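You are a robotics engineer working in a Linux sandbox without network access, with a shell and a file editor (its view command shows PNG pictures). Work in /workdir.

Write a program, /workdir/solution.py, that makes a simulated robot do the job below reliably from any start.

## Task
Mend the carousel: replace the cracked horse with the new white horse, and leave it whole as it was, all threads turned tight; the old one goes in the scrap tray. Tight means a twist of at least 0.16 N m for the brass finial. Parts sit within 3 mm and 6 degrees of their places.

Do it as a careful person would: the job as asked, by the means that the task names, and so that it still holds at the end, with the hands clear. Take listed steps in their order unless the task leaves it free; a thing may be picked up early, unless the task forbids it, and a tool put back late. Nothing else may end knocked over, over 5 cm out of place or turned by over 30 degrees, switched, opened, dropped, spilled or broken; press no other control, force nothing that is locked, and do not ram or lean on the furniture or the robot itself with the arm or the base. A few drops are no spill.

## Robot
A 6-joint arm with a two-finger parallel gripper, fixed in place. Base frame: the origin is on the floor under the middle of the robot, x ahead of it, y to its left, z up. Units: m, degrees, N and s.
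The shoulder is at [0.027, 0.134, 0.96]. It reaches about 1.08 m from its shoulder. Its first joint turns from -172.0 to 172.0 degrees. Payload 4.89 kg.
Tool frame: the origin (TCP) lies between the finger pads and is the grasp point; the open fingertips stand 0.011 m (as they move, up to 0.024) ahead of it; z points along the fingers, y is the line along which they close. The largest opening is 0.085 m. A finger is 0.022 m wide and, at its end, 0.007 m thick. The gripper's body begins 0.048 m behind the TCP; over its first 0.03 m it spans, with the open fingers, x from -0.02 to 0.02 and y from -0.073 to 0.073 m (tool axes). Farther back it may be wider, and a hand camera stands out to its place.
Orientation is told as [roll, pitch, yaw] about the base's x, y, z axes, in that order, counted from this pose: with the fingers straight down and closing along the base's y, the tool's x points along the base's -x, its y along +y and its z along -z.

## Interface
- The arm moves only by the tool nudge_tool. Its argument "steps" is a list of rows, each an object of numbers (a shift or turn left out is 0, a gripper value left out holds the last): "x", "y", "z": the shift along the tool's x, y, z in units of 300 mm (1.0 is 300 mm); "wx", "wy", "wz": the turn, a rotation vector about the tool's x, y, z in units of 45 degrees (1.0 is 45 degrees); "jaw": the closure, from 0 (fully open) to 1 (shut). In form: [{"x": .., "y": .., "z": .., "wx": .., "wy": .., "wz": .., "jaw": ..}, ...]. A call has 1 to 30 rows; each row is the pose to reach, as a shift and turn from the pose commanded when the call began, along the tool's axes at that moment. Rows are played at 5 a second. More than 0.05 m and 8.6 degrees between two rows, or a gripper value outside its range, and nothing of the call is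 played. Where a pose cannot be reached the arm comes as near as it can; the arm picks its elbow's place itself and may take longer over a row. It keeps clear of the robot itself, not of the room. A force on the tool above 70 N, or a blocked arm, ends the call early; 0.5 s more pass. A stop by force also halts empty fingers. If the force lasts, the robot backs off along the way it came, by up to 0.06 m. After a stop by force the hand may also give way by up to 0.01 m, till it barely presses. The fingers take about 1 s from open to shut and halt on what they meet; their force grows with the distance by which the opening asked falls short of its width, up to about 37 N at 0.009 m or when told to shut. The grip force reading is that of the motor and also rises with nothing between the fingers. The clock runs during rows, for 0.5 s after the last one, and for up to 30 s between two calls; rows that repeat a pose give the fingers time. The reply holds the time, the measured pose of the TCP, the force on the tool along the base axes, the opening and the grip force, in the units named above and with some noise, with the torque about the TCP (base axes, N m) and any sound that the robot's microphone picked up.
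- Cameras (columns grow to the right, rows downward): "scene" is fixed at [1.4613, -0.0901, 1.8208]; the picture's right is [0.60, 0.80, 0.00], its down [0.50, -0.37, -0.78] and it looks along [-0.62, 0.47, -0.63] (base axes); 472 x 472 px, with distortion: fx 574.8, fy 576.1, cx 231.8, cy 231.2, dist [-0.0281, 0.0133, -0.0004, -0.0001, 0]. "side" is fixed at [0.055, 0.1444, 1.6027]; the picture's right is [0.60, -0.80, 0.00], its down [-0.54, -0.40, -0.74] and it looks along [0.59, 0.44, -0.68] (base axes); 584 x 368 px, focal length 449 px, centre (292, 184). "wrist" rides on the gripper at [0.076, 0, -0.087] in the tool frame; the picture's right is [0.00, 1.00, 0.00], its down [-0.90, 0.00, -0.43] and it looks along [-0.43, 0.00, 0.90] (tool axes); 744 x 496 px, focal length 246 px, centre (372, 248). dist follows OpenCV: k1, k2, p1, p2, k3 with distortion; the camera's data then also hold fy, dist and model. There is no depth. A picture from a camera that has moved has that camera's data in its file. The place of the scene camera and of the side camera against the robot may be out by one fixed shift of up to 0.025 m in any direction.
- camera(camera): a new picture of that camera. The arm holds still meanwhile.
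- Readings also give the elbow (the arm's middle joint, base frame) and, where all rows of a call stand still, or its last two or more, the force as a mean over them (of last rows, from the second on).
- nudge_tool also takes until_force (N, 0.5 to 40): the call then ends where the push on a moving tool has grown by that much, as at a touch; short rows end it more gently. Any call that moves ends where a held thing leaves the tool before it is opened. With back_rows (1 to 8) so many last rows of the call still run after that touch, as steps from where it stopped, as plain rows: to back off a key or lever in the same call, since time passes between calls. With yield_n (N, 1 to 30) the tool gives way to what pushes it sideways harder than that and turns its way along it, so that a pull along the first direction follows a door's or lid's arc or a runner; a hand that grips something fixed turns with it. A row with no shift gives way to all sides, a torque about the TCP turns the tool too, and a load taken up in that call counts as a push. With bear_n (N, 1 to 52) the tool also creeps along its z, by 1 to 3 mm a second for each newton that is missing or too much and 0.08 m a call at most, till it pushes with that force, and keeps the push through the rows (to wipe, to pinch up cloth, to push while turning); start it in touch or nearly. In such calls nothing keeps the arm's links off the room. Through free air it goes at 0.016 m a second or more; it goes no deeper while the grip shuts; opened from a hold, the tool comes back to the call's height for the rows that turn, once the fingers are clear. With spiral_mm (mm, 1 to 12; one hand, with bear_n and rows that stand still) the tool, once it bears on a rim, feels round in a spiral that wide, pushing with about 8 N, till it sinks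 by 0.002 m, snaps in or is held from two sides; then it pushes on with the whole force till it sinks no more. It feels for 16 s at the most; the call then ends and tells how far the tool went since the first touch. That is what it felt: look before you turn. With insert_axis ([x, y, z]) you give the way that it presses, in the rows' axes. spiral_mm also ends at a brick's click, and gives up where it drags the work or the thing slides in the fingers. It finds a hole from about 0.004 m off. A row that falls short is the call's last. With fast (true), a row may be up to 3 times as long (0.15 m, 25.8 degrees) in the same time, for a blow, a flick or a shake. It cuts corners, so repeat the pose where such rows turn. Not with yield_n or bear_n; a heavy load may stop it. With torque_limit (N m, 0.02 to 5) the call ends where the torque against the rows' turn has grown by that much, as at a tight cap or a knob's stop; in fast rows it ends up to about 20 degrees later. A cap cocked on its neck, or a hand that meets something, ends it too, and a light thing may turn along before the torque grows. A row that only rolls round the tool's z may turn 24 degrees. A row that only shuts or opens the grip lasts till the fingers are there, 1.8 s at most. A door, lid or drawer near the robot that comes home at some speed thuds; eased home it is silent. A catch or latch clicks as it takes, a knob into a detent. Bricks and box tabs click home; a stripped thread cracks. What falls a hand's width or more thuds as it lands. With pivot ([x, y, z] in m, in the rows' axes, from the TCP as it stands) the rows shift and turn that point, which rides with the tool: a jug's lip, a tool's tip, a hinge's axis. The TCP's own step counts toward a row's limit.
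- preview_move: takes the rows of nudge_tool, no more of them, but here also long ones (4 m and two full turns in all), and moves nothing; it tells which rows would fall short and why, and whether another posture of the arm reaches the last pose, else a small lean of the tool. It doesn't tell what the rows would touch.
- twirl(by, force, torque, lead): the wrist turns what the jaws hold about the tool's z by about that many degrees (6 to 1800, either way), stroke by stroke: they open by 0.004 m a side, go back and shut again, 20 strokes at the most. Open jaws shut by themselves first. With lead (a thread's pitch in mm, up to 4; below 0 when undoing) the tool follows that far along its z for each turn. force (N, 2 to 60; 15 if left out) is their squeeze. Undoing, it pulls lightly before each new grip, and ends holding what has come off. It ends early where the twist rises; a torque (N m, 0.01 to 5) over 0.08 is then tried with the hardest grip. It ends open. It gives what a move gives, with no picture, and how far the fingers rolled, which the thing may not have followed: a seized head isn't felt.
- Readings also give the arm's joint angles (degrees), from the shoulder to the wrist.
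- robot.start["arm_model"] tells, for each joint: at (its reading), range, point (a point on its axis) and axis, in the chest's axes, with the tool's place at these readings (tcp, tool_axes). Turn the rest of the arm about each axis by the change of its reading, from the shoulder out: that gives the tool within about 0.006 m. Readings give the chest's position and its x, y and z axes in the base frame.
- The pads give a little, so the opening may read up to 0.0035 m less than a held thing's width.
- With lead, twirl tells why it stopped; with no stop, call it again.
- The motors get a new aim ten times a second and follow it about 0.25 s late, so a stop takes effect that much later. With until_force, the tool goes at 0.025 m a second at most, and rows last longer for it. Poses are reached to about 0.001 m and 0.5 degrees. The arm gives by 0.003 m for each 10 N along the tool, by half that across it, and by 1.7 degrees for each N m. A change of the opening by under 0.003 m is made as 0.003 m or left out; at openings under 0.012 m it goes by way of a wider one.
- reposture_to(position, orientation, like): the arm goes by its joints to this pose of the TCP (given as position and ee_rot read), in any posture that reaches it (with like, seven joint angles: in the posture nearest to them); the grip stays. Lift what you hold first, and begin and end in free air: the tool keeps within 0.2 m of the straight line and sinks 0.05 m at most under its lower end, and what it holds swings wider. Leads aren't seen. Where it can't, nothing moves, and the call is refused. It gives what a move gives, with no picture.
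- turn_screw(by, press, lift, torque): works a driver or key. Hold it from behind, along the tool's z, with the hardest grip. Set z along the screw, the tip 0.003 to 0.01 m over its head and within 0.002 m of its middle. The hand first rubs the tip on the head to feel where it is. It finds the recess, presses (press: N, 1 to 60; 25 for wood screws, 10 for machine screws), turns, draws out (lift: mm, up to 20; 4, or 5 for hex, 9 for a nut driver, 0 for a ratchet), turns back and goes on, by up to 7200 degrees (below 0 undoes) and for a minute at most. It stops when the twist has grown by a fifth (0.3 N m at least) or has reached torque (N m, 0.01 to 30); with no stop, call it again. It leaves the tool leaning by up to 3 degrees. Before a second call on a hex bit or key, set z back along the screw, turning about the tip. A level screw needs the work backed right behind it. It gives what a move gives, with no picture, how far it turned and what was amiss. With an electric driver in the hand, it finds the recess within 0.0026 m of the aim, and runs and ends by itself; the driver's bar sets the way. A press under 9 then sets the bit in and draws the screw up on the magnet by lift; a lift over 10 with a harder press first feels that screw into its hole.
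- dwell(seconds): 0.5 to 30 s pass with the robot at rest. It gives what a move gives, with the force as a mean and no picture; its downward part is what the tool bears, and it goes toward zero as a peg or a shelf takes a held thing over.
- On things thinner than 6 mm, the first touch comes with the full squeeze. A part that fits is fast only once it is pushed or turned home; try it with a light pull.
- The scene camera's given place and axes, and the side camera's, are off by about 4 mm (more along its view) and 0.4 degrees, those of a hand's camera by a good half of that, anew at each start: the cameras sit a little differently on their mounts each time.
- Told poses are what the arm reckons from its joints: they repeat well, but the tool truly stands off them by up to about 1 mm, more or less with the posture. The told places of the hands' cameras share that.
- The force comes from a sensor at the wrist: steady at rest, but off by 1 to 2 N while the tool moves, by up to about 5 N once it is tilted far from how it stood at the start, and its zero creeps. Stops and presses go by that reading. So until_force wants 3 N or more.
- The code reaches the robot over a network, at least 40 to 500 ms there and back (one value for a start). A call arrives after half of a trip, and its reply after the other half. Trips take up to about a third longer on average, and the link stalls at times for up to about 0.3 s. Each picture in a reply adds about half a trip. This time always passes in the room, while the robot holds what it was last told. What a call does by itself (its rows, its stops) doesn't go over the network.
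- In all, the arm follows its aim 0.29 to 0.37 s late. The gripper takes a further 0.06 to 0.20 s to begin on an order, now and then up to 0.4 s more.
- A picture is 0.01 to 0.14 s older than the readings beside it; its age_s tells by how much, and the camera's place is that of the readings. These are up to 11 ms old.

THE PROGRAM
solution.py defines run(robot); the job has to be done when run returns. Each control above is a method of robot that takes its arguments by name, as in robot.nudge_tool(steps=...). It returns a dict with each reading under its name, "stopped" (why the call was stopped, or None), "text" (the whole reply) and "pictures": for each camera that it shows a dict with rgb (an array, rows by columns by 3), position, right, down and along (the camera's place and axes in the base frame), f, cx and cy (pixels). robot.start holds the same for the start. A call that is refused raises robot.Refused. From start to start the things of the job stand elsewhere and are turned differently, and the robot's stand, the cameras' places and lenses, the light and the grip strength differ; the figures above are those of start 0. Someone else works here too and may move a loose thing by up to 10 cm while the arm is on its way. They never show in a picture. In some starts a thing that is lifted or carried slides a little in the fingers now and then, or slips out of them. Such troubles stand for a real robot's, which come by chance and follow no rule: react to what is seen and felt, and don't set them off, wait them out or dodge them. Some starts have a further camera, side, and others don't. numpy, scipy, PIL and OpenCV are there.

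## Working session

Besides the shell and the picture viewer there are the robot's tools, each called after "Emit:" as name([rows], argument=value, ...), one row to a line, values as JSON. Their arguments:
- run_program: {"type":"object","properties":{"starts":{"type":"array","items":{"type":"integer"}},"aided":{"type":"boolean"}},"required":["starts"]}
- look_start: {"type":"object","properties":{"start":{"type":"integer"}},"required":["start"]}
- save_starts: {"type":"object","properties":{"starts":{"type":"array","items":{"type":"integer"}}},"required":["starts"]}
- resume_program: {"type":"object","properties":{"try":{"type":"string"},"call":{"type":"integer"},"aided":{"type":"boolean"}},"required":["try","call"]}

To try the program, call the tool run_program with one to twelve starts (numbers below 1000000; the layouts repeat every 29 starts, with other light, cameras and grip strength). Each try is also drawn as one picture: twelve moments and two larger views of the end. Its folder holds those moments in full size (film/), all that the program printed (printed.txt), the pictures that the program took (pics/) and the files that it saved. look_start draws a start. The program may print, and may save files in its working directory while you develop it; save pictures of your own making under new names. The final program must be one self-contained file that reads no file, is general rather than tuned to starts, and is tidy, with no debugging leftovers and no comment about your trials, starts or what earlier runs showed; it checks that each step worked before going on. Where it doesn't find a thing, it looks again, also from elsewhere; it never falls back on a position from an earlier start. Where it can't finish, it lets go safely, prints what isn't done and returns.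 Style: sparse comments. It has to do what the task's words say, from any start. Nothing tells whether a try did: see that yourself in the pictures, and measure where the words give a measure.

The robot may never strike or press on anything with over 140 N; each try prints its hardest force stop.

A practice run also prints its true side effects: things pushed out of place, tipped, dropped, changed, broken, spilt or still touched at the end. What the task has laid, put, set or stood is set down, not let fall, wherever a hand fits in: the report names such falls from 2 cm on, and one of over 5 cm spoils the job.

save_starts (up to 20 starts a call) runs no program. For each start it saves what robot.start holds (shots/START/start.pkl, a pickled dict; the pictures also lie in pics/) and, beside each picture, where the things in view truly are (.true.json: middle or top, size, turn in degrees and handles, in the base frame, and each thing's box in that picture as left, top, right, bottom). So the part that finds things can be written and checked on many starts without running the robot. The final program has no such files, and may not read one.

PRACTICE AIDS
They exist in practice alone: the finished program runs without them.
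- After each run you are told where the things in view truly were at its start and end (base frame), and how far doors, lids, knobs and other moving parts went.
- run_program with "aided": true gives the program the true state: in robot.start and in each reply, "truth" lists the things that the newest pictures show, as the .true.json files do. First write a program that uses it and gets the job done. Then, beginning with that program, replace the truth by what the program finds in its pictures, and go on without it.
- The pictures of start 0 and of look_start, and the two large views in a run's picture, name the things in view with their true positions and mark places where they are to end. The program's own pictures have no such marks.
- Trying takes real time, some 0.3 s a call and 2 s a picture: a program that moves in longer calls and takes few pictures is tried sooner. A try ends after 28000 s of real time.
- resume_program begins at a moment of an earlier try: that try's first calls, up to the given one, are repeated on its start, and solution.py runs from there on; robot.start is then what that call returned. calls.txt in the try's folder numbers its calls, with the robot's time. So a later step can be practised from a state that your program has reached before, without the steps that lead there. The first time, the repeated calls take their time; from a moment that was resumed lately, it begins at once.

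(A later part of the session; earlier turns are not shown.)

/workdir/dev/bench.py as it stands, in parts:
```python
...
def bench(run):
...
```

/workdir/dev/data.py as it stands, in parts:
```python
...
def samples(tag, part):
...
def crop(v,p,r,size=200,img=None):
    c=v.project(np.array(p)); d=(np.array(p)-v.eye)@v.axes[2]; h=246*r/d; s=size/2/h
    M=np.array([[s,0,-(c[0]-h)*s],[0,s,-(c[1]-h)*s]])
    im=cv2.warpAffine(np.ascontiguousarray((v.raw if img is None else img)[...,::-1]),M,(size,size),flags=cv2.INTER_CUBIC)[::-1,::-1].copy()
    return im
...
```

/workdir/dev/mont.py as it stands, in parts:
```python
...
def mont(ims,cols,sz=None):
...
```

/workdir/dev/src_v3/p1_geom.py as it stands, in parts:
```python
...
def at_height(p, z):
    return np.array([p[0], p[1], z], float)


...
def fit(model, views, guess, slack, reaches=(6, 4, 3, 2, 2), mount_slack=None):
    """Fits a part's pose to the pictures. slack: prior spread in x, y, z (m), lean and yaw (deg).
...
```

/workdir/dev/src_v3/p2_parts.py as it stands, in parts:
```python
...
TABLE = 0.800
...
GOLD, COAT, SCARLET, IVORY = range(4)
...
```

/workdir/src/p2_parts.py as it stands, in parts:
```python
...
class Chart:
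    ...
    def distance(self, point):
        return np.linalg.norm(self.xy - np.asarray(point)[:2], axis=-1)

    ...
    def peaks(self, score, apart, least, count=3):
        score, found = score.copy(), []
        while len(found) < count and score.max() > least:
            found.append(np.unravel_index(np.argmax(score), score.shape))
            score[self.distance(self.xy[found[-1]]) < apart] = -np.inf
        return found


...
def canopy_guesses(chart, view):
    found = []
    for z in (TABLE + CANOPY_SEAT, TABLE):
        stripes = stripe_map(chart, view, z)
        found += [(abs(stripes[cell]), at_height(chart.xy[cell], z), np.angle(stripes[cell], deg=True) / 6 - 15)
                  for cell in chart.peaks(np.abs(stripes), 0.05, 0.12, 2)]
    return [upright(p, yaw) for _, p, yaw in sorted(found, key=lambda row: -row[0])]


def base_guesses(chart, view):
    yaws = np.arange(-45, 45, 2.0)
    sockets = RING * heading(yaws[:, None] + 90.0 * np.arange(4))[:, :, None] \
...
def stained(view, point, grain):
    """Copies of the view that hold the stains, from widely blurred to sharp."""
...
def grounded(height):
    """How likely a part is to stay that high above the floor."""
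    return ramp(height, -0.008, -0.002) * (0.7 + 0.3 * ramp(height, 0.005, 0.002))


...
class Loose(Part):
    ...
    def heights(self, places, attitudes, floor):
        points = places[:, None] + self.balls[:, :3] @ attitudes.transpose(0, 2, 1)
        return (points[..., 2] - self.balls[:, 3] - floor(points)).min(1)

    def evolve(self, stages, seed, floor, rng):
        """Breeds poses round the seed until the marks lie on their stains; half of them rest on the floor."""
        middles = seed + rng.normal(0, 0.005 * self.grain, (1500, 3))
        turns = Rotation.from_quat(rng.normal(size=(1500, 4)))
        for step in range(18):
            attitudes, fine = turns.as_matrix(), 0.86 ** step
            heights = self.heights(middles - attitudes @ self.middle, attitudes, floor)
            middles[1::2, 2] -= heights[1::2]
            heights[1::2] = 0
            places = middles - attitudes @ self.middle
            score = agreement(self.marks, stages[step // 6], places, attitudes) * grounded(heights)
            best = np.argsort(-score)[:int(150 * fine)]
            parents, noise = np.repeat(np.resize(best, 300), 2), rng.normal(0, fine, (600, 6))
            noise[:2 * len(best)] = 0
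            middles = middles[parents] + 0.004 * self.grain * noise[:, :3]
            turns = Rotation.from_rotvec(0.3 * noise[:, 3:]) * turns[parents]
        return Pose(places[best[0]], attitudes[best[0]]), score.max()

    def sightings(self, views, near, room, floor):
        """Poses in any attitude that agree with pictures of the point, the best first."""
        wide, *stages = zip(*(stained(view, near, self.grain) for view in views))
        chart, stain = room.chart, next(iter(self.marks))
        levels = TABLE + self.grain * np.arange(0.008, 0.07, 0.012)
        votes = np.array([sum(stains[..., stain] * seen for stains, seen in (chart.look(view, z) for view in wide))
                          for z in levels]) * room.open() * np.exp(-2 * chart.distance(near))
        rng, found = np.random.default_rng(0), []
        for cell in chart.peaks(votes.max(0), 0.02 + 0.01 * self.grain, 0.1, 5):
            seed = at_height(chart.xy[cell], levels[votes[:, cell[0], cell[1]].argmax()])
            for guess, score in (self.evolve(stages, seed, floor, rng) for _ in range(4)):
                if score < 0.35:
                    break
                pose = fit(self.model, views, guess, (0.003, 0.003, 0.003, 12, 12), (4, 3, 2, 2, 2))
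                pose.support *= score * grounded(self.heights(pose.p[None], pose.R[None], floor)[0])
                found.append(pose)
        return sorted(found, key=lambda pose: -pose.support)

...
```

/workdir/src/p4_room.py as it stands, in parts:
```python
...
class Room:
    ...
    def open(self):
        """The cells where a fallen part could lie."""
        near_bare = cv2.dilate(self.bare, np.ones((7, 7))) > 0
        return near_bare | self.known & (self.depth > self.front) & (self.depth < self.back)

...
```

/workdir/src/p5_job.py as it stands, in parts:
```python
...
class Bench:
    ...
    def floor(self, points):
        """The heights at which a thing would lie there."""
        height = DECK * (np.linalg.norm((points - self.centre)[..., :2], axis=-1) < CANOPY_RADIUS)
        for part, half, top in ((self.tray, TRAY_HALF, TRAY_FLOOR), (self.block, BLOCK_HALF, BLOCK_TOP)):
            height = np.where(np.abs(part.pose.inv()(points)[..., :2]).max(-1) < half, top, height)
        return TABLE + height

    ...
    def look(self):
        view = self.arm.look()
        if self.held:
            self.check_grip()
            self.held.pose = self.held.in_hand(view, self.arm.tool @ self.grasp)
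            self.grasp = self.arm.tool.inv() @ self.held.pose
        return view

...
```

```bash
cd /workdir && python3 - <<'E'
p='src/p2_parts.py'; s=open(p).read()
s=s.replace('''    def evolve(self, stages, seed, floor, rng):
        """Breeds poses round the seed until the marks lie on their stains; half of them rest on the floor."""
        middles = seed + rng.normal(0, 0.005 * self.grain, (1500, 3))
        turns = Rotation.from_quat(rng.normal(size=(1500, 4)))
''','''    def evolve(self, stages, seed, leans, floor):
        """Breeds poses round the seed until the marks lie on their stains; half of them rest on the floor."""
        rng = np.random.default_rng(0)
        middles = seed + rng.normal(0, 0.005 * self.grain, (1200, 3))
        turns = Rotation.from_euler('ZYZ', rng.uniform((0, leans[0], 0), (360, leans[1], 360), (1200, 3)), True)
''')
a=s.index("        rng, found = np.random.default_rng(0), []"); b=s.index("        return sorted(found, key=lambda pose: -pose.support)")
s=s[:a]+'''        found = []
        for cell, leans in product(chart.peaks(votes.max(0), 0.02 + 0.01 * self.grain, 0.1, 5),
                                   ((0, 55), (55, 100), (80, 115), (115, 180))):
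            seed = at_height(chart.xy[cell], levels[votes[:, cell[0], cell[1]].argmax()])
            guess, score = self.evolve(stages, seed, leans, floor)
            if score > 0.35:
                pose = fit(self.model, views, guess, (0.003, 0.003, 0.003, 12, 12), (4, 3, 2, 2, 2))
                pose.support *= score * grounded(self.heights(pose.p[None], pose.R[None], floor)[0])
                found.append(pose)
'''+s[b:]
open(p,'w').write(s)
E
(python3 -m dev.find 018 canopy 'cracked horse' > /tmp/a.txt 2>&1 &) ; python3 -m dev.find 019_start4 finial; python3 -m dev.find 018 finial 'new horse'; cat /tmp/a.txt
```

```text
019_start4 finial v33 3 true tilt 0 4.3s 0.80 d[1 0 0] lean 1 | 0.80 d[1 0 0] lean 1 WRONG 0.15 d[ -27 -139    0] lean 121
019_start4 finial v38 3 true tilt 123 3.3s 0.40 d[ 0  0 -1] lean 125 | 0.34 d[-4  4  8] lean 11 WRONG 0.34 d[-4  4  8] lean 11
019_start4 finial v41 3 true tilt 123 3.4s 0.78 d[ 0  0 -2] lean 125 | 0.77 d[ 0  0 -2] lean 125 WRONG 0.44 d[-4  5 10] lean 6
019_start4 finial v45 3 true tilt 121 3.4s 0.66 d[ 1  0 -2] lean 125 | 0.66 d[ 1  0 -2] lean 124 WRONG 0.26 d[-1  4  7] lean 2
019_start4 finial v49 3 true tilt 90 3.4s 0.78 d[0 0 0] lean 94 | 0.78 d[0 0 0] lean 94 WRONG 0.38 d[-7  3  5] lean 21
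019_start4 finial v54 3 true tilt 90 3.3s 0.83 d[0 1 0] lean 92 | 0.81 d[0 1 0] lean 92 WRONG 0.38 d[-9  0  5] lean 30
019_start4 finial v58 3 true tilt 123 3.2s 0.69 d[ 0  0 -2] lean 126 | 0.69 d[ 0  0 -2] lean 126 WRONG 0.58 d[-8 -2 12] lean 13
019_start4 finial v62 3 true tilt 121 3.2s 0.72 d[ 1  0 -1] lean 127 | 0.69 d[ 1  0 -1] lean 127 WRONG 0.29 d[3 4 7] lean 9
019_start4 finial v66 3 true tilt 123 3.2s 0.77 d[ 0  0 -1] lean 125 | 0.77 d[ 0  0 -1] lean 125 WRONG 0.53 d[-7  0 12] lean 8
019_start4 finial v70 3 true tilt 123 3.2s 0.77 d[ 0  0 -1] lean 126 | 0.76 d[ 0  0 -2] lean 126 WRONG 0.53 d[-7  1 12] lean 8
019_start4 finial v74 3 true tilt 121 3.1s 0.79 d[ 1  0 -1] lean 123 | 0.79 d[ 1  0 -1] lean 123 WRONG 0.41 d[-7 -2 11] lean 9
019_start4 finial v78 3 true tilt 123 3.1s 0.73 d[ 1  0 -2] lean 125 | 0.72 d[ 1  1 -2] lean 126 WRONG 0.51 d[-7  0 12] lean 9
019_start4 finial v82 3 true tilt 121 3.0s 0.78 d[ 0 -1 -1] lean 123 | 0.78 d[ 0 -1 -1] lean 123 WRONG 0.45 d[-4  4  7] lean 7
019_start4 finial v86 3 true tilt 123 3.0s 0.80 d[ 0  0 -1] lean 125 | 0.80 d[ 0  0 -1] lean 125 WRONG 0.51 d[-7  0 12] lean 8
019_start4 finial v90 3 true tilt 121 3.0s 0.83 d[ 0  0 -2] lean 124 | 0.83 d[ 0  0 -2] lean 124 WRONG 0.50 d[-6 -3 10] lean 12
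019_start4 finial v94 3 true tilt 121 3.1s 0.71 d[ 1  0 -1] lean 125 | 0.69 d[ 1  0 -1] lean 124 WRONG 0.50 d[ 5 -5 11] lean 4
019_start4 finial v98 3 true tilt 123 3.1s 0.72 d[ 0  0 -2] lean 125 | 0.40 d[6 1 7] lean 18 WRONG 0.40 d[6 1 7] lean 18
019_start4 finial v101 3 true tilt 123 3.0s 0.74 d[ 0  0 -1] lean 128 | 0.74 d[ 0  0 -1] lean 128 WRONG 0.32 d[5 2 8] lean 10
019_start4 finial v104 3 true tilt 123 3.0s 0.12 d[ -91 -144    8] lean 96 | 0.11 d[ -91 -143    6] lean 91 WRONG 0.12 d[ -91 -144    8] lean 96
019_start4 finial v107 3 true tilt 123 2.7s  WRONG 
019_start4 finial v112 3 true tilt 123 3.1s 0.13 d[-119 -126    5] lean 98 | 0.11 d[-146 -117    7] lean 127 WRONG 0.13 d[-119 -126    5] lean 98
018_start3 finial v08 3 true tilt 123 2.9s 0.48 d[ 1  0 -2] lean 124 | 0.48 d[ 1  0 -2] lean 124 WRONG 0.46 d[-9  3  8] lean 37
018_start5 finial v08 3 true tilt 0 3.2s 0.60 d[ 0 -1  0] lean 4 | 0.60 d[ 0 -1  0] lean 3 WRONG 0.20 d[ 0  2 -7] lean 112
018_start6 finial v08 2 true tilt 123 2.5s 0.35 d[1 1 3] lean 91 | 0.34 d[1 1 3] lean 91 WRONG 0.35 d[1 1 3] lean 91
018_start7 finial v08 2 true tilt 90 2.6s 0.70 d[ 0 -1  0] lean 92 | 0.69 d[ 0 -1  0] lean 92 WRONG 0.36 d[9 0 4] lean 46
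018_start9 finial v08 3 true tilt 0 3.2s 0.15 d[  4   2 -27] lean 60 | 0.15 d[  3   2 -27] lean 60 WRONG 0.15 d[  4   2 -27] lean 60
018_start10 finial v08 3 true tilt 0 3.0s 0.63 d[ 0 -1  0] lean 8 | 0.60 d[ 0 -1  0] lean 2 WRONG 0.12 d[ 2  3 -9] lean 133
018_start11 finial v08 3 true tilt 0 3.1s 0.47 d[0 0 0] lean 2 | 0.47 d[0 0 0] lean 2 WRONG 0.18 d[ 3  1 -8] lean 124
018_start15 finial v08 2 true tilt 0 2.4s 0.71 d[-2  0  0] lean 9 | 0.71 d[-2  0  0] lean 9 WRONG 0.30 d[  6   3 -11] lean 119
018_start17 finial v08 3 true tilt 0 2.8s 0.71 d[-1  0  0] lean 8 | 0.71 d[-1  0  0] lean 9 WRONG 0.18 d[ 3  1 -8] lean 140
018_start18 finial v08 3 true tilt 123 2.9s 0.07 d[  98 -127   24] lean 39 | 0.07 d[ 110 -125   15] lean 112 WRONG 0.07 d[  98 -127   24] lean 39
018_start19 finial v08 3 true tilt 123 3.0s 0.62 d[ 0  0 -2] lean 126 | 0.62 d[ 0  0 -2] lean 126 WRONG 0.40 d[ 4 -3  7] lean 29
018_start5 new horse v26 3 true tilt 90 3.4s 0.67 d[ 1 -2 -1] lean 91 | 0.66 d[ 1 -2 -1] lean 91 WRONG 0.16 d[167 179  21] lean 118
018_start6 new horse v24 3 true tilt 103 3.4s 0.80 d[-2 -1 -1] lean 104 | 0.80 d[-2 -1 -1] lean 104 WRONG 0.68 d[64  4 -7] lean 91
018_start7 new horse v25 3 true tilt 90 3.5s 0.82 d[1 0 1] lean 90 | 0.82 d[1 0 1] lean 90 WRONG 0.17 d[-5  2 24] lean 59
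018_start9 new horse v23 2 true tilt 0 2.8s 0.29 d[ 16   5 -17] lean 84 | 0.28 d[119 116 -24] lean 105 WRONG 0.29 d[ 16   5 -17] lean 84
018_start10 new horse v22 3 true tilt 0 3.5s 0.16 d[211 117 -24] lean 107 | 0.16 d[-3 -3  8] lean 171 WRONG 0.16 d[211 117 -24] lean 107
018_start17 new horse v26 3 true tilt 0 3.7s 0.16 d[-1 -2  8] lean 3 | 0.16 d[-1 -2  8] lean 3 WRONG 0.16 d[-2 -2  9] lean 175
018_start18 new horse v25 3 true tilt 0 3.5s 0.20 d[-2  1  9] lean 2 | 0.16 d[190 100 -25] lean 106 WRONG 0.16 d[190 100 -25] lean 106
018_start19 new horse v26 3 true tilt 76 3.7s 0.64 d[0 0 1] lean 75 | 0.64 d[0 0 1] lean 76 WRONG 0.39 d[ 0 -1  1] lean 108
018_start2 canopy v26 3 true tilt 145 8.8s 0.57 d[ 0  0 -1] lean 144 | 0.57 d[0 0 0] lean 144 WRONG 0.06 d[  0 -28  34] lean 107
018_start3 canopy v26 2 true tilt 145 6.2s 0.10 d[73 16 44] lean 87 | 0.10 d[72 15 45] lean 88 WRONG 0.10 d[73 16 44] lean 87
018_start5 canopy v32 3 true tilt 145 7.7s 0.59 d[ 1 -1 -3] lean 145 | 0.59 d[ 1 -1 -3] lean 145 WRONG 0.09 d[75 76 47] lean 59
018_start6 canopy v30 3 true tilt 0 7.4s 0.93 d[-1 -1  1] lean 0 | 0.93 d[-1 -1  1] lean 0 WRONG 0.05 d[-43  88  21] lean 128
018_start7 canopy v31 3 true tilt 0 7.6s 0.90 d[ 1 -1  1] lean 0 | 0.90 d[ 1 -1  1] lean 0 WRONG 0.04 d[-53  15  42] lean 101
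018_start9 canopy v27 2 true tilt 180 5.9s 0.64 d[ 2  1 -1] lean 179 | 0.62 d[ 2  2 -1] lean 179 WRONG 0.12 d[ 3  4 39] lean 105
018_start10 canopy v28 2 true tilt 0 5.7s 0.84 d[ 0 -1  0] lean 0 | 0.84 d[ 0 -1  1] lean 0 WRONG 0.11 d[12  4 34] lean 116
018_start11 canopy v30 3 true tilt 0 7.2s 0.96 d[0 0 1] lean 0 | 0.96 d[0 0 1] lean 0 WRONG 0.05 d[-66  75  36] lean 112
018_start15 canopy v26 3 true tilt 0 7.2s 0.97 d[-1  0  1] lean 0 | 0.97 d[-1  0  1] lean 0 WRONG 0.07 d[-80  57  38] lean 111
018_start17 canopy v32 3 true tilt 0 7.6s 0.94 d[-1 -1  1] lean 0 | 0.94 d[-1 -1  1] lean 0 WRONG 0.05 d[-80  58  34] lean 113
018_start18 canopy v31 3 true tilt 0 7.6s 0.94 d[-1  0  0] lean 0 | 0.94 d[-1  0  0] lean 0 WRONG 0.06 d[-80  62  35] lean 113
018_start19 canopy v32 3 true tilt 0 7.6s 0.97 d[ 0 -1  1] lean 0 | 0.97 d[ 0 -1  1] lean 0 WRONG 0.07 d[-58  86  27] lean 121
018_start2 cracked horse v16 3 true tilt 119 3.6s 0.80 d[ 0  0 -1] lean 119 | 0.79 d[ 0  0 -1] lean 119 WRONG 0.34 d[0 0 0] lean 61
018_start5 cracked horse v19 3 true tilt 119 3.3s 0.68 d[ 0 -1 -2] lean 119 | 0.67 d[ 0 -1 -2] lean 119 WRONG 0.25 d[3 0 0] lean 59
018_start6 cracked horse v17 3 true tilt 90 3.5s 0.77 d[ 0 -1  0] lean 90 | 0.77 d[ 0 -1  0] lean 90 WRONG 0.13 d[95 84 32] lean 143
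018_start7 cracked horse v18 3 true tilt 89 3.6s 0.79 d[ 1 -2  0] lean 89 | 0.79 d[ 1 -2  0] lean 89 WRONG 0.14 d[-1 -7 22] lean 125
018_start11 cracked horse v19 3 true tilt 119 3.5s 0.68 d[ 0  0 -1] lean 120 | 0.67 d[ 0  0 -1] lean 120 WRONG 0.28 d[ 0  0 -1] lean 60
018_start17 cracked horse v19 3 true tilt 90 3.5s 0.69 d[-1 -1  0] lean 91 | 0.67 d[-1 -1  0] lean 91 WRONG 0.08 d[136 144  -2] lean 83
018_start18 cracked horse v19 3 true tilt 90 3.5s 0.77 d[ 0 -1 -1] lean 90 | 0.77 d[ 0 -1 -1] lean 90 WRONG 0.13 d[112 146  52] lean 108
018_start19 cracked horse v19 3 true tilt 90 3.5s 0.77 d[-1 -1  0] lean 90 | 0.77 d[-1 -1  0] lean 90 WRONG 0.12 d[129 -14  57] lean 68
```

```bash
cd /workdir && python3 - <<'E'
from dev.bench import *
s=[s for s in samples('018','canopy') if s['run']=='018_start3'][0]
j=bench(s['run']); vs=[V(s['run'],n) for n in s['near']+[s['over']]]; near=at_height(s['true']['centre'],TABLE+0.01)
P=j.canopy
wide,*stages=zip(*(stained(v,near,3) for v in vs))
chart=j.room.chart; levels=TABLE+3*np.arange(0.008,0.07,0.012)
votes=np.array([sum(st[...,IVORY]*seen for st,seen in (chart.look(v,z) for v in wide)) for z in levels])*j.room.open()*np.exp(-2*chart.distance(near))
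ims=[]
for c in chart.peaks(votes.max(0),0.05,0.1,5): print(chart.xy[c],levels[votes[:,c[0],c[1]].argmax()],votes.max(0)[c])
print(s['true'])
for v,st in zip(vs,stages[-1]):
    ims.append(crop(v,s['true']['centre'],0.12,300)); ims.append(crop(v,s['true']['centre'],0.12,300,np.uint8(255*np.clip(st.rgb[...,[SCARLET,IVORY,IVORY]],0,1))))
m=cv2.resize(np.uint8(votes.max(0)/2*255),(300,300))[::-1]; ims.append(np.dstack([m]*3))
m=cv2.resize(np.uint8(j.room.open()*120+j.room.bare*100),(300,300))[::-1]; ims.append(np.dstack([m]*3))
cv2.imwrite('dev/m1.png',mont(ims,4))
E
```

```text
[0.5502 0.7987] 0.8600000000000001 1.9764167065246845
[0.5202 0.7587] 0.896 1.7861044559900021
[0.5602 0.8487] 0.8240000000000001 1.7849530731364789
[0.6002 0.8187] 0.8240000000000001 1.6957183477996531
[0.5902 0.8887] 0.932 1.6056666971180946
{'name': 'striped canopy', 'centre': [0.551, 0.8, 0.831], 'size': [0.149, 0.149, 0.055], 'yaw': 106.0, 'tilt': 145, 'foot_top_z': [0.76, 0.902]}
```

View /workdir/dev/m1.png

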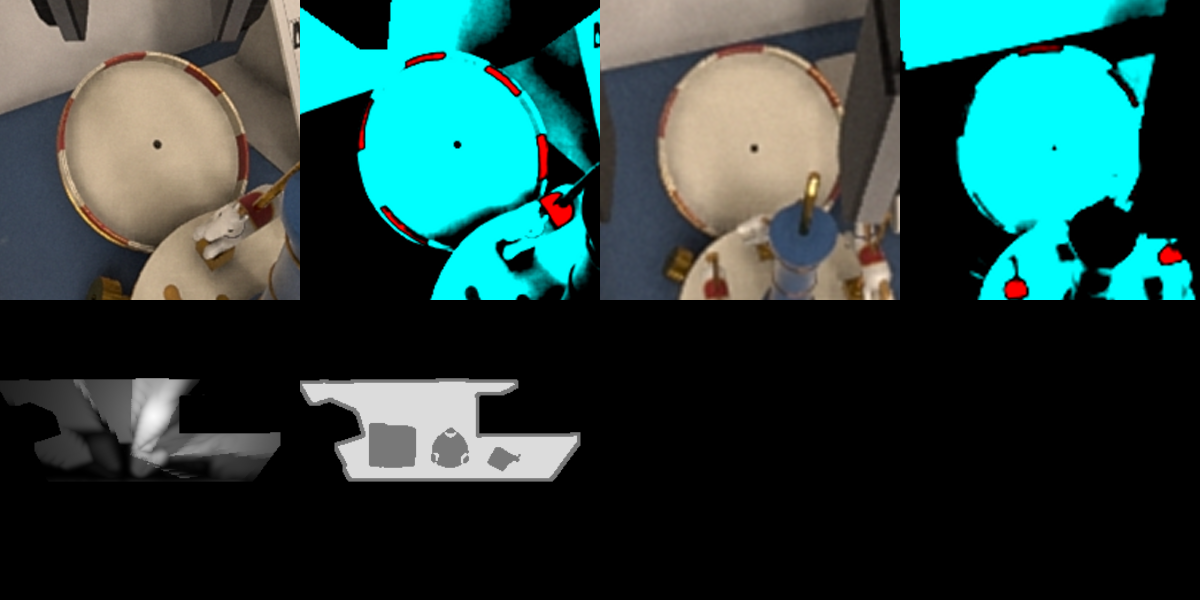

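```bash
cd /workdir && wc -l src/*.py && cat src/p0_head.py src/p1_geom.py
```

```text
   15 src/p0_head.py
  292 src/p1_geom.py
  454 src/p2_parts.py
  153 src/p3_arm.py
  127 src/p4_room.py
  391 src/p5_job.py
  447 src/p6_steps.py
 1879 total
"""Mend the carousel: swap the cracked horse for the new one and close it up again.

Every part is located by fitting a small 3D edge model to pictures of the hand camera.
Each step is checked by sight or touch and repeated if it did not work.
"""
from contextlib import suppress
from copy import copy
from itertools import chain, product, takewhile

import cv2
import numpy as np
from scipy.spatial.transform import Rotation

MM = 0.001
EX, EY, EZ = np.eye(3)


# ---------------------------------------------------------------- geometry

def unit(v):
    return v / np.maximum(np.linalg.norm(v, axis=-1, keepdims=True), 1e-12)


def wrap(angle, period=360.0):
    return (angle + period / 2) % period - period / 2


def turned(axis, degrees):
    return Rotation.from_rotvec(np.radians(degrees) * np.asarray(axis, float)).as_matrix()


def heading(degrees):
    a = np.radians(degrees)
    return np.stack([np.cos(a), np.sin(a), np.zeros_like(a)], -1)


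def bearing(v):
    return float(np.degrees(np.arctan2(v[1], v[0])))


def gap(a, b):
    """Distance as seen from above."""
    return float(np.hypot(a[0] - b[0], a[1] - b[1]))


def at_height(p, z):
    return np.array([p[0], p[1], z], float)


class Pose:
    def __init__(self, p, R=None):
        self.p = np.array(p, float)
        self.R = np.eye(3) if R is None else R

    def __call__(self, points):
        return self.p + np.asarray(points) @ self.R.T

    def __matmul__(self, other):
        return Pose(self(other.p), self.R @ other.R)

    def inv(self):
        return Pose(-self.R.T @ self.p, self.R.T)

    @property
    def yaw(self):
        return bearing(self.R[:, 0])

    @property
    def lean(self):
        return float(np.degrees(np.arccos(np.clip(self.R[2, 2], -1, 1))))

    @property
    def course(self):
        """The bearing towards which it leans."""
        return bearing(self.R[:, 2])


def upright(p, yaw=0.0):
    return Pose(p, turned(EZ, yaw))


def leaning(lean, roll=0.0):
    """An attitude: rolled about its own z, then tipped over towards x."""
    return turned(EY, lean) @ turned(EZ, roll)


def raised(pose, by):
    return Pose(pose.p + by * EZ, pose.R)


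def between(start, end):
    """The shift (m) and turn (degrees) from one pose to the other, in the first one's axes."""
    local = start.inv() @ end
    return np.r_[local.p, Rotation.from_matrix(local.R).as_rotvec(degrees=True)]


def moved(pose, move):
    return pose @ Pose(move[:3], turned(move[3:], 1))


def close(a, b, distance, angle):
    miss = between(a, b)
    return np.linalg.norm(miss[:3]) < distance and np.linalg.norm(miss[3:]) < angle


# ---------------------------------------------------------------- pictures

class View:
    """A picture with its camera. The hand camera's mount is a shared 6-vector of corrections."""

    def __init__(self, picture, opening=None, mount=None, balance=1.0):
        self.rgb = cv2.GaussianBlur(np.float32(picture['rgb'] * balance), (0, 0), 0.6)
        self.told_eye = np.array(picture['position'], float)
        self.told_axes = np.array([picture[k] for k in ('right', 'down', 'along')], float)
        self.f = np.array([picture['f'], picture.get('fy') or picture['f']], float)
        self.centre = np.array([picture['cx'], picture['cy']], float) - 0.5
        self.dist = picture.get('dist')
        self.mount = np.zeros(6) if mount is None else mount
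        self.clear = np.ones(self.rgb.shape[:2], np.uint8)
        if opening is not None:
            self.hide_gripper(opening)

    @property
    def eye(self):
        return self.told_eye + self.mount[:3] @ self.told_axes

    @property
    def axes(self):
        return Rotation.from_rotvec(self.mount[3:]).as_matrix() @ self.told_axes

    def hide_gripper(self, opening):
        tool = Pose(-CAMERA_AXES @ CAMERA_AT, CAMERA_AXES)
        tip, half = fingertips(opening), opening / 2
        height, width = self.clear.shape
        for side in (-1, 1):
            corners = tool([(-0.011, side * half, -0.02), (-0.011, side * half, tip),
                            (0.011, side * half, tip), (0.011, side * (half + 0.009), tip),
                            (0.011, side * (half + 0.03), -0.02)])
            corners = corners - self.mount[:3]
            uv = self.centre + self.f * corners[:, :2] / corners[:, 2:]
            outline = np.vstack([uv, [uv[-1, 0] + side * 0.3 * width, height], [uv[0, 0], height]])
            outline[2:5, 1] -= 3
            cv2.fillPoly(self.clear, [np.round(outline).astype(np.int32)], 0)
        self.clear[int(0.81 * height):] = 0

    def hide(self, points):
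        if ((points - self.eye) @ self.axes[2]).min() > 0.005:
            pixels = np.int32(np.clip(self.project(points), -9999, 9999))
            cv2.fillConvexPoly(self.clear, cv2.convexHull(pixels), 0)

    def project(self, points):
        local = (np.asarray(points) - self.eye) @ self.axes.T
        xy = local[..., :2] / np.maximum(local[..., 2:], 1e-4)
        if self.dist is not None:
            rr = np.minimum((xy ** 2).sum(-1, keepdims=True), 1.0)
            xy = xy * (1 + rr * (self.dist[0] + rr * self.dist[1]))
        return self.centre + self.f * xy

    def ray(self, uv):
        xy = (np.asarray(uv, float) - self.centre) / self.f
        return unit(np.append(xy, 1.0) @ self.axes)

    def on_level(self, uv, z):
        ray = self.ray(uv)
        return self.eye + ray * (z - self.eye[2]) / ray[2]

    def sample(self, uv):
        """Colours at these pixels, and whether each is in plain sight."""
        shape = uv.shape[:-1]
        flat = np.clip(uv.reshape(-1, 2), -9, 9999).astype(np.float32)
        count = len(flat)
        grid = np.resize(flat, (count // 1024 + 1, 1024, 2))
        rgb = cv2.remap(self.rgb, grid, None, cv2.INTER_LINEAR, borderMode=cv2.BORDER_REPLICATE)
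        seen = cv2.remap(self.clear, grid, None, cv2.INTER_NEAREST)
        return (rgb.reshape(-1, rgb.shape[2])[:count].reshape(*shape, -1),
                seen.reshape(-1)[:count].reshape(shape) > 0)

    def colours(self, points):
        return self.sample(self.project(points))


CAMERA_AT = np.array([0.0757, 0.0, -0.0863])
CAMERA_AXES = unit(np.array([[0, 1, 0], [-0.9028, 0, -0.4301], [-0.4301, 0, 0.9028]]))


def fingertips(opening):
    """How far the fingertips stand ahead of the TCP."""
    return float(np.sqrt(0.057 ** 2 - (opening / 2 - 0.0053) ** 2) - 0.0325)


# ---------------------------------------------------------------- edge models
# A model maps the eye (in the part's frame) to rows of: point, tangent, outward direction and
# the colour channel that falls on the way out (zero: any change of colour).

RED, WARM, BLUE = (1, -1, 0), (1, 0, -1), (-1, 0, 1)
PALE, DARK, ANY = (0.33, 0.33, 0.33), (-0.33, -0.33, -0.33), (0, 0, 0)


def edges(points, tangent, outward, channel):
    points = np.atleast_2d(points)
    return np.hstack([np.broadcast_to(np.asarray(a, float), points.shape)
                      for a in (points, tangent, outward, channel)])


def line(a, b, outward, channel, count):
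    a, b = np.asarray(a, float), np.asarray(b, float)
    steps = (np.arange(count)[:, None] + 0.5) / count
    return edges(a + steps * (b - a), unit(b - a), outward, channel)


def arc(radius, z, channel, angles, outward=None):
    out = heading(angles)
    return edges(radius * out + z * EZ, heading(angles + 90), out if outward is None else outward, channel)


def half_round(eye, far, count, spread=80):
    return bearing(eye) + 180 * far + np.linspace(-spread, spread, count)


def post(eye, foot, radius, low, high, channel, count):
    """The two flanks of an upright cylinder."""
    foot = np.asarray(foot, float)
    towards = unit(at_height(eye - foot, 0))
    inset = min(radius / max(gap(eye, foot), 1e-6), 1.0)
    rows = []
    for side in (-1, 1):
        out = side * np.cross(EZ, towards) * np.sqrt(1 - inset ** 2) + towards * inset
        rows.append(line(foot + radius * out + low * EZ, foot + radius * out + high * EZ, out, channel, count))
    return np.vstack(rows)


def box(eye, centre, half, low, high, channel, count, yaw=0.0):
    """The outline of a square prism seen from above."""
    rows = []
    normals = heading(yaw + 90.0 * np.arange(4))
    facing = normals @ (eye - centre) > half
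    for k, out in enumerate(normals):
        side = np.cross(EZ, out)
        middle = centre + half * out + (low if facing[k] else high) * EZ
        rows.append(line(middle - 0.85 * half * side, middle + 0.85 * half * side,
                         -EZ + out if facing[k] else out, channel, count))
        if facing[k] != facing[(k + 1) % 4]:
            corner = centre + half * (out + side)
            rows.append(line(corner + low * EZ, corner + high * EZ, out + side, channel, 2))
    return np.vstack(rows)


def find_edges(view, rows, pose, reach):
    """Searches across each model edge; gives the points, the pixels found, normals and flags."""
    points = pose(rows[:, :3])
    uv = view.project(points)
    along = unit(view.project(points + 1e-4 * rows[:, 3:6] @ pose.R.T) - uv)
    normal = along[:, ::-1] * (1, -1)
    outward = view.project(points + 1e-4 * rows[:, 6:9] @ pose.R.T) - uv
    normal *= np.where((normal * outward).sum(1) < 0, -1.0, 1.0)[:, None]
    offsets = np.arange(-reach - 1, reach + 1.01, 0.5)
    grid = uv[:, None, None] + offsets[:, None, None] * normal[:, None, None] \
        + np.array([-1.0, 0.0, 1.0])[:, None] * along[:, None, None]
    rgb, seen = view.sample(grid)
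    profile = rgb.mean(2)
    fall = profile[:, :-2] - profile[:, 2:]
    channel = rows[:, 9:]
    fall = np.where(channel.any(1)[:, None], np.einsum('nkc,nc->nk', fall, channel),
                    np.linalg.norm(fall, axis=2) * 0.6)
    inner, offsets = fall[:, 1:-1], offsets[2:-2]
    peak = (inner >= fall[:, :-2]) & (inner > fall[:, 2:]) & (inner > 3.5)
    best = np.argmax(peak * np.sqrt(np.abs(inner)) * np.exp(-0.7 * (offsets / reach) ** 2), 1)
    n = np.arange(len(rows))
    before, top, after = fall[n, best], fall[n, best + 1], fall[n, best + 2]
    shift = offsets[best] + 0.25 * (before - after) / np.minimum(before - 2 * top + after, -1e-6)
    visible = seen[:, seen.shape[1] // 2, 1]
    return points, uv + np.where(peak[n, best], shift, 0)[:, None] * normal, normal, \
        peak[n, best] & visible, visible


def fit(model, views, guess, slack, reaches=(6, 4, 3, 2, 2), mount_slack=None):
    """Fits a part's pose to the pictures. slack: prior spread in x, y, z (m), lean and yaw (deg).

    With mount_slack the camera mount is refined too. The pose gets .support, the share of
    the model's visible edges that were found.
    """
    sigma = np.r_[slack[:3], np.radians([slack[3], slack[3], slack[4]]),
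                  np.zeros(6) if mount_slack is None else mount_slack]
    pose, mount = Pose(guess.p, guess.R), views[0].mount
    for reach in reaches:
        found = [(view, rows := model(pose.inv()(view.eye)), *find_edges(view, rows, pose, reach)[1:])
                 for view in views]
        for scale in (reach / 2, reach / 4, reach / 4):
            drift = np.r_[pose.p - guess.p, Rotation.from_matrix(pose.R @ guess.R.T).as_rotvec(), mount]
            H, g, support = np.eye(12), -drift / np.maximum(sigma, 1e-9) * (sigma > 0), []
            for view, rows, target, normal, ok, visible in found:
                points = pose(rows[ok, :3])
                local = (points - view.eye) @ view.axes.T
                miss = ((target[ok] - view.project(points)) * normal[ok]).sum(1)
                pull = normal[ok] * view.f / local[:, 2:]
                pull = np.c_[pull, -(pull * local[:, :2]).sum(1) / local[:, 2]]
                world = pull @ view.axes
                J = np.c_[world, np.cross(points - pose.p, world), -pull, np.cross(local, pull)] * sigma
                weight = 1 / (1 + (miss / scale) ** 2) ** 2
                H += (J.T * weight) @ J
                g += (J.T * weight) @ miss
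                support.append((np.abs(miss) < 0.9).sum() / max(visible.sum(), 0.3 * len(rows)))
            step = np.linalg.solve(H, g) * sigma
            pose = Pose(pose.p + step[:3], Rotation.from_rotvec(step[3:6]).as_matrix() @ pose.R)
            mount += step[6:]
    pose.support = float(np.median(support))
    return pose
```

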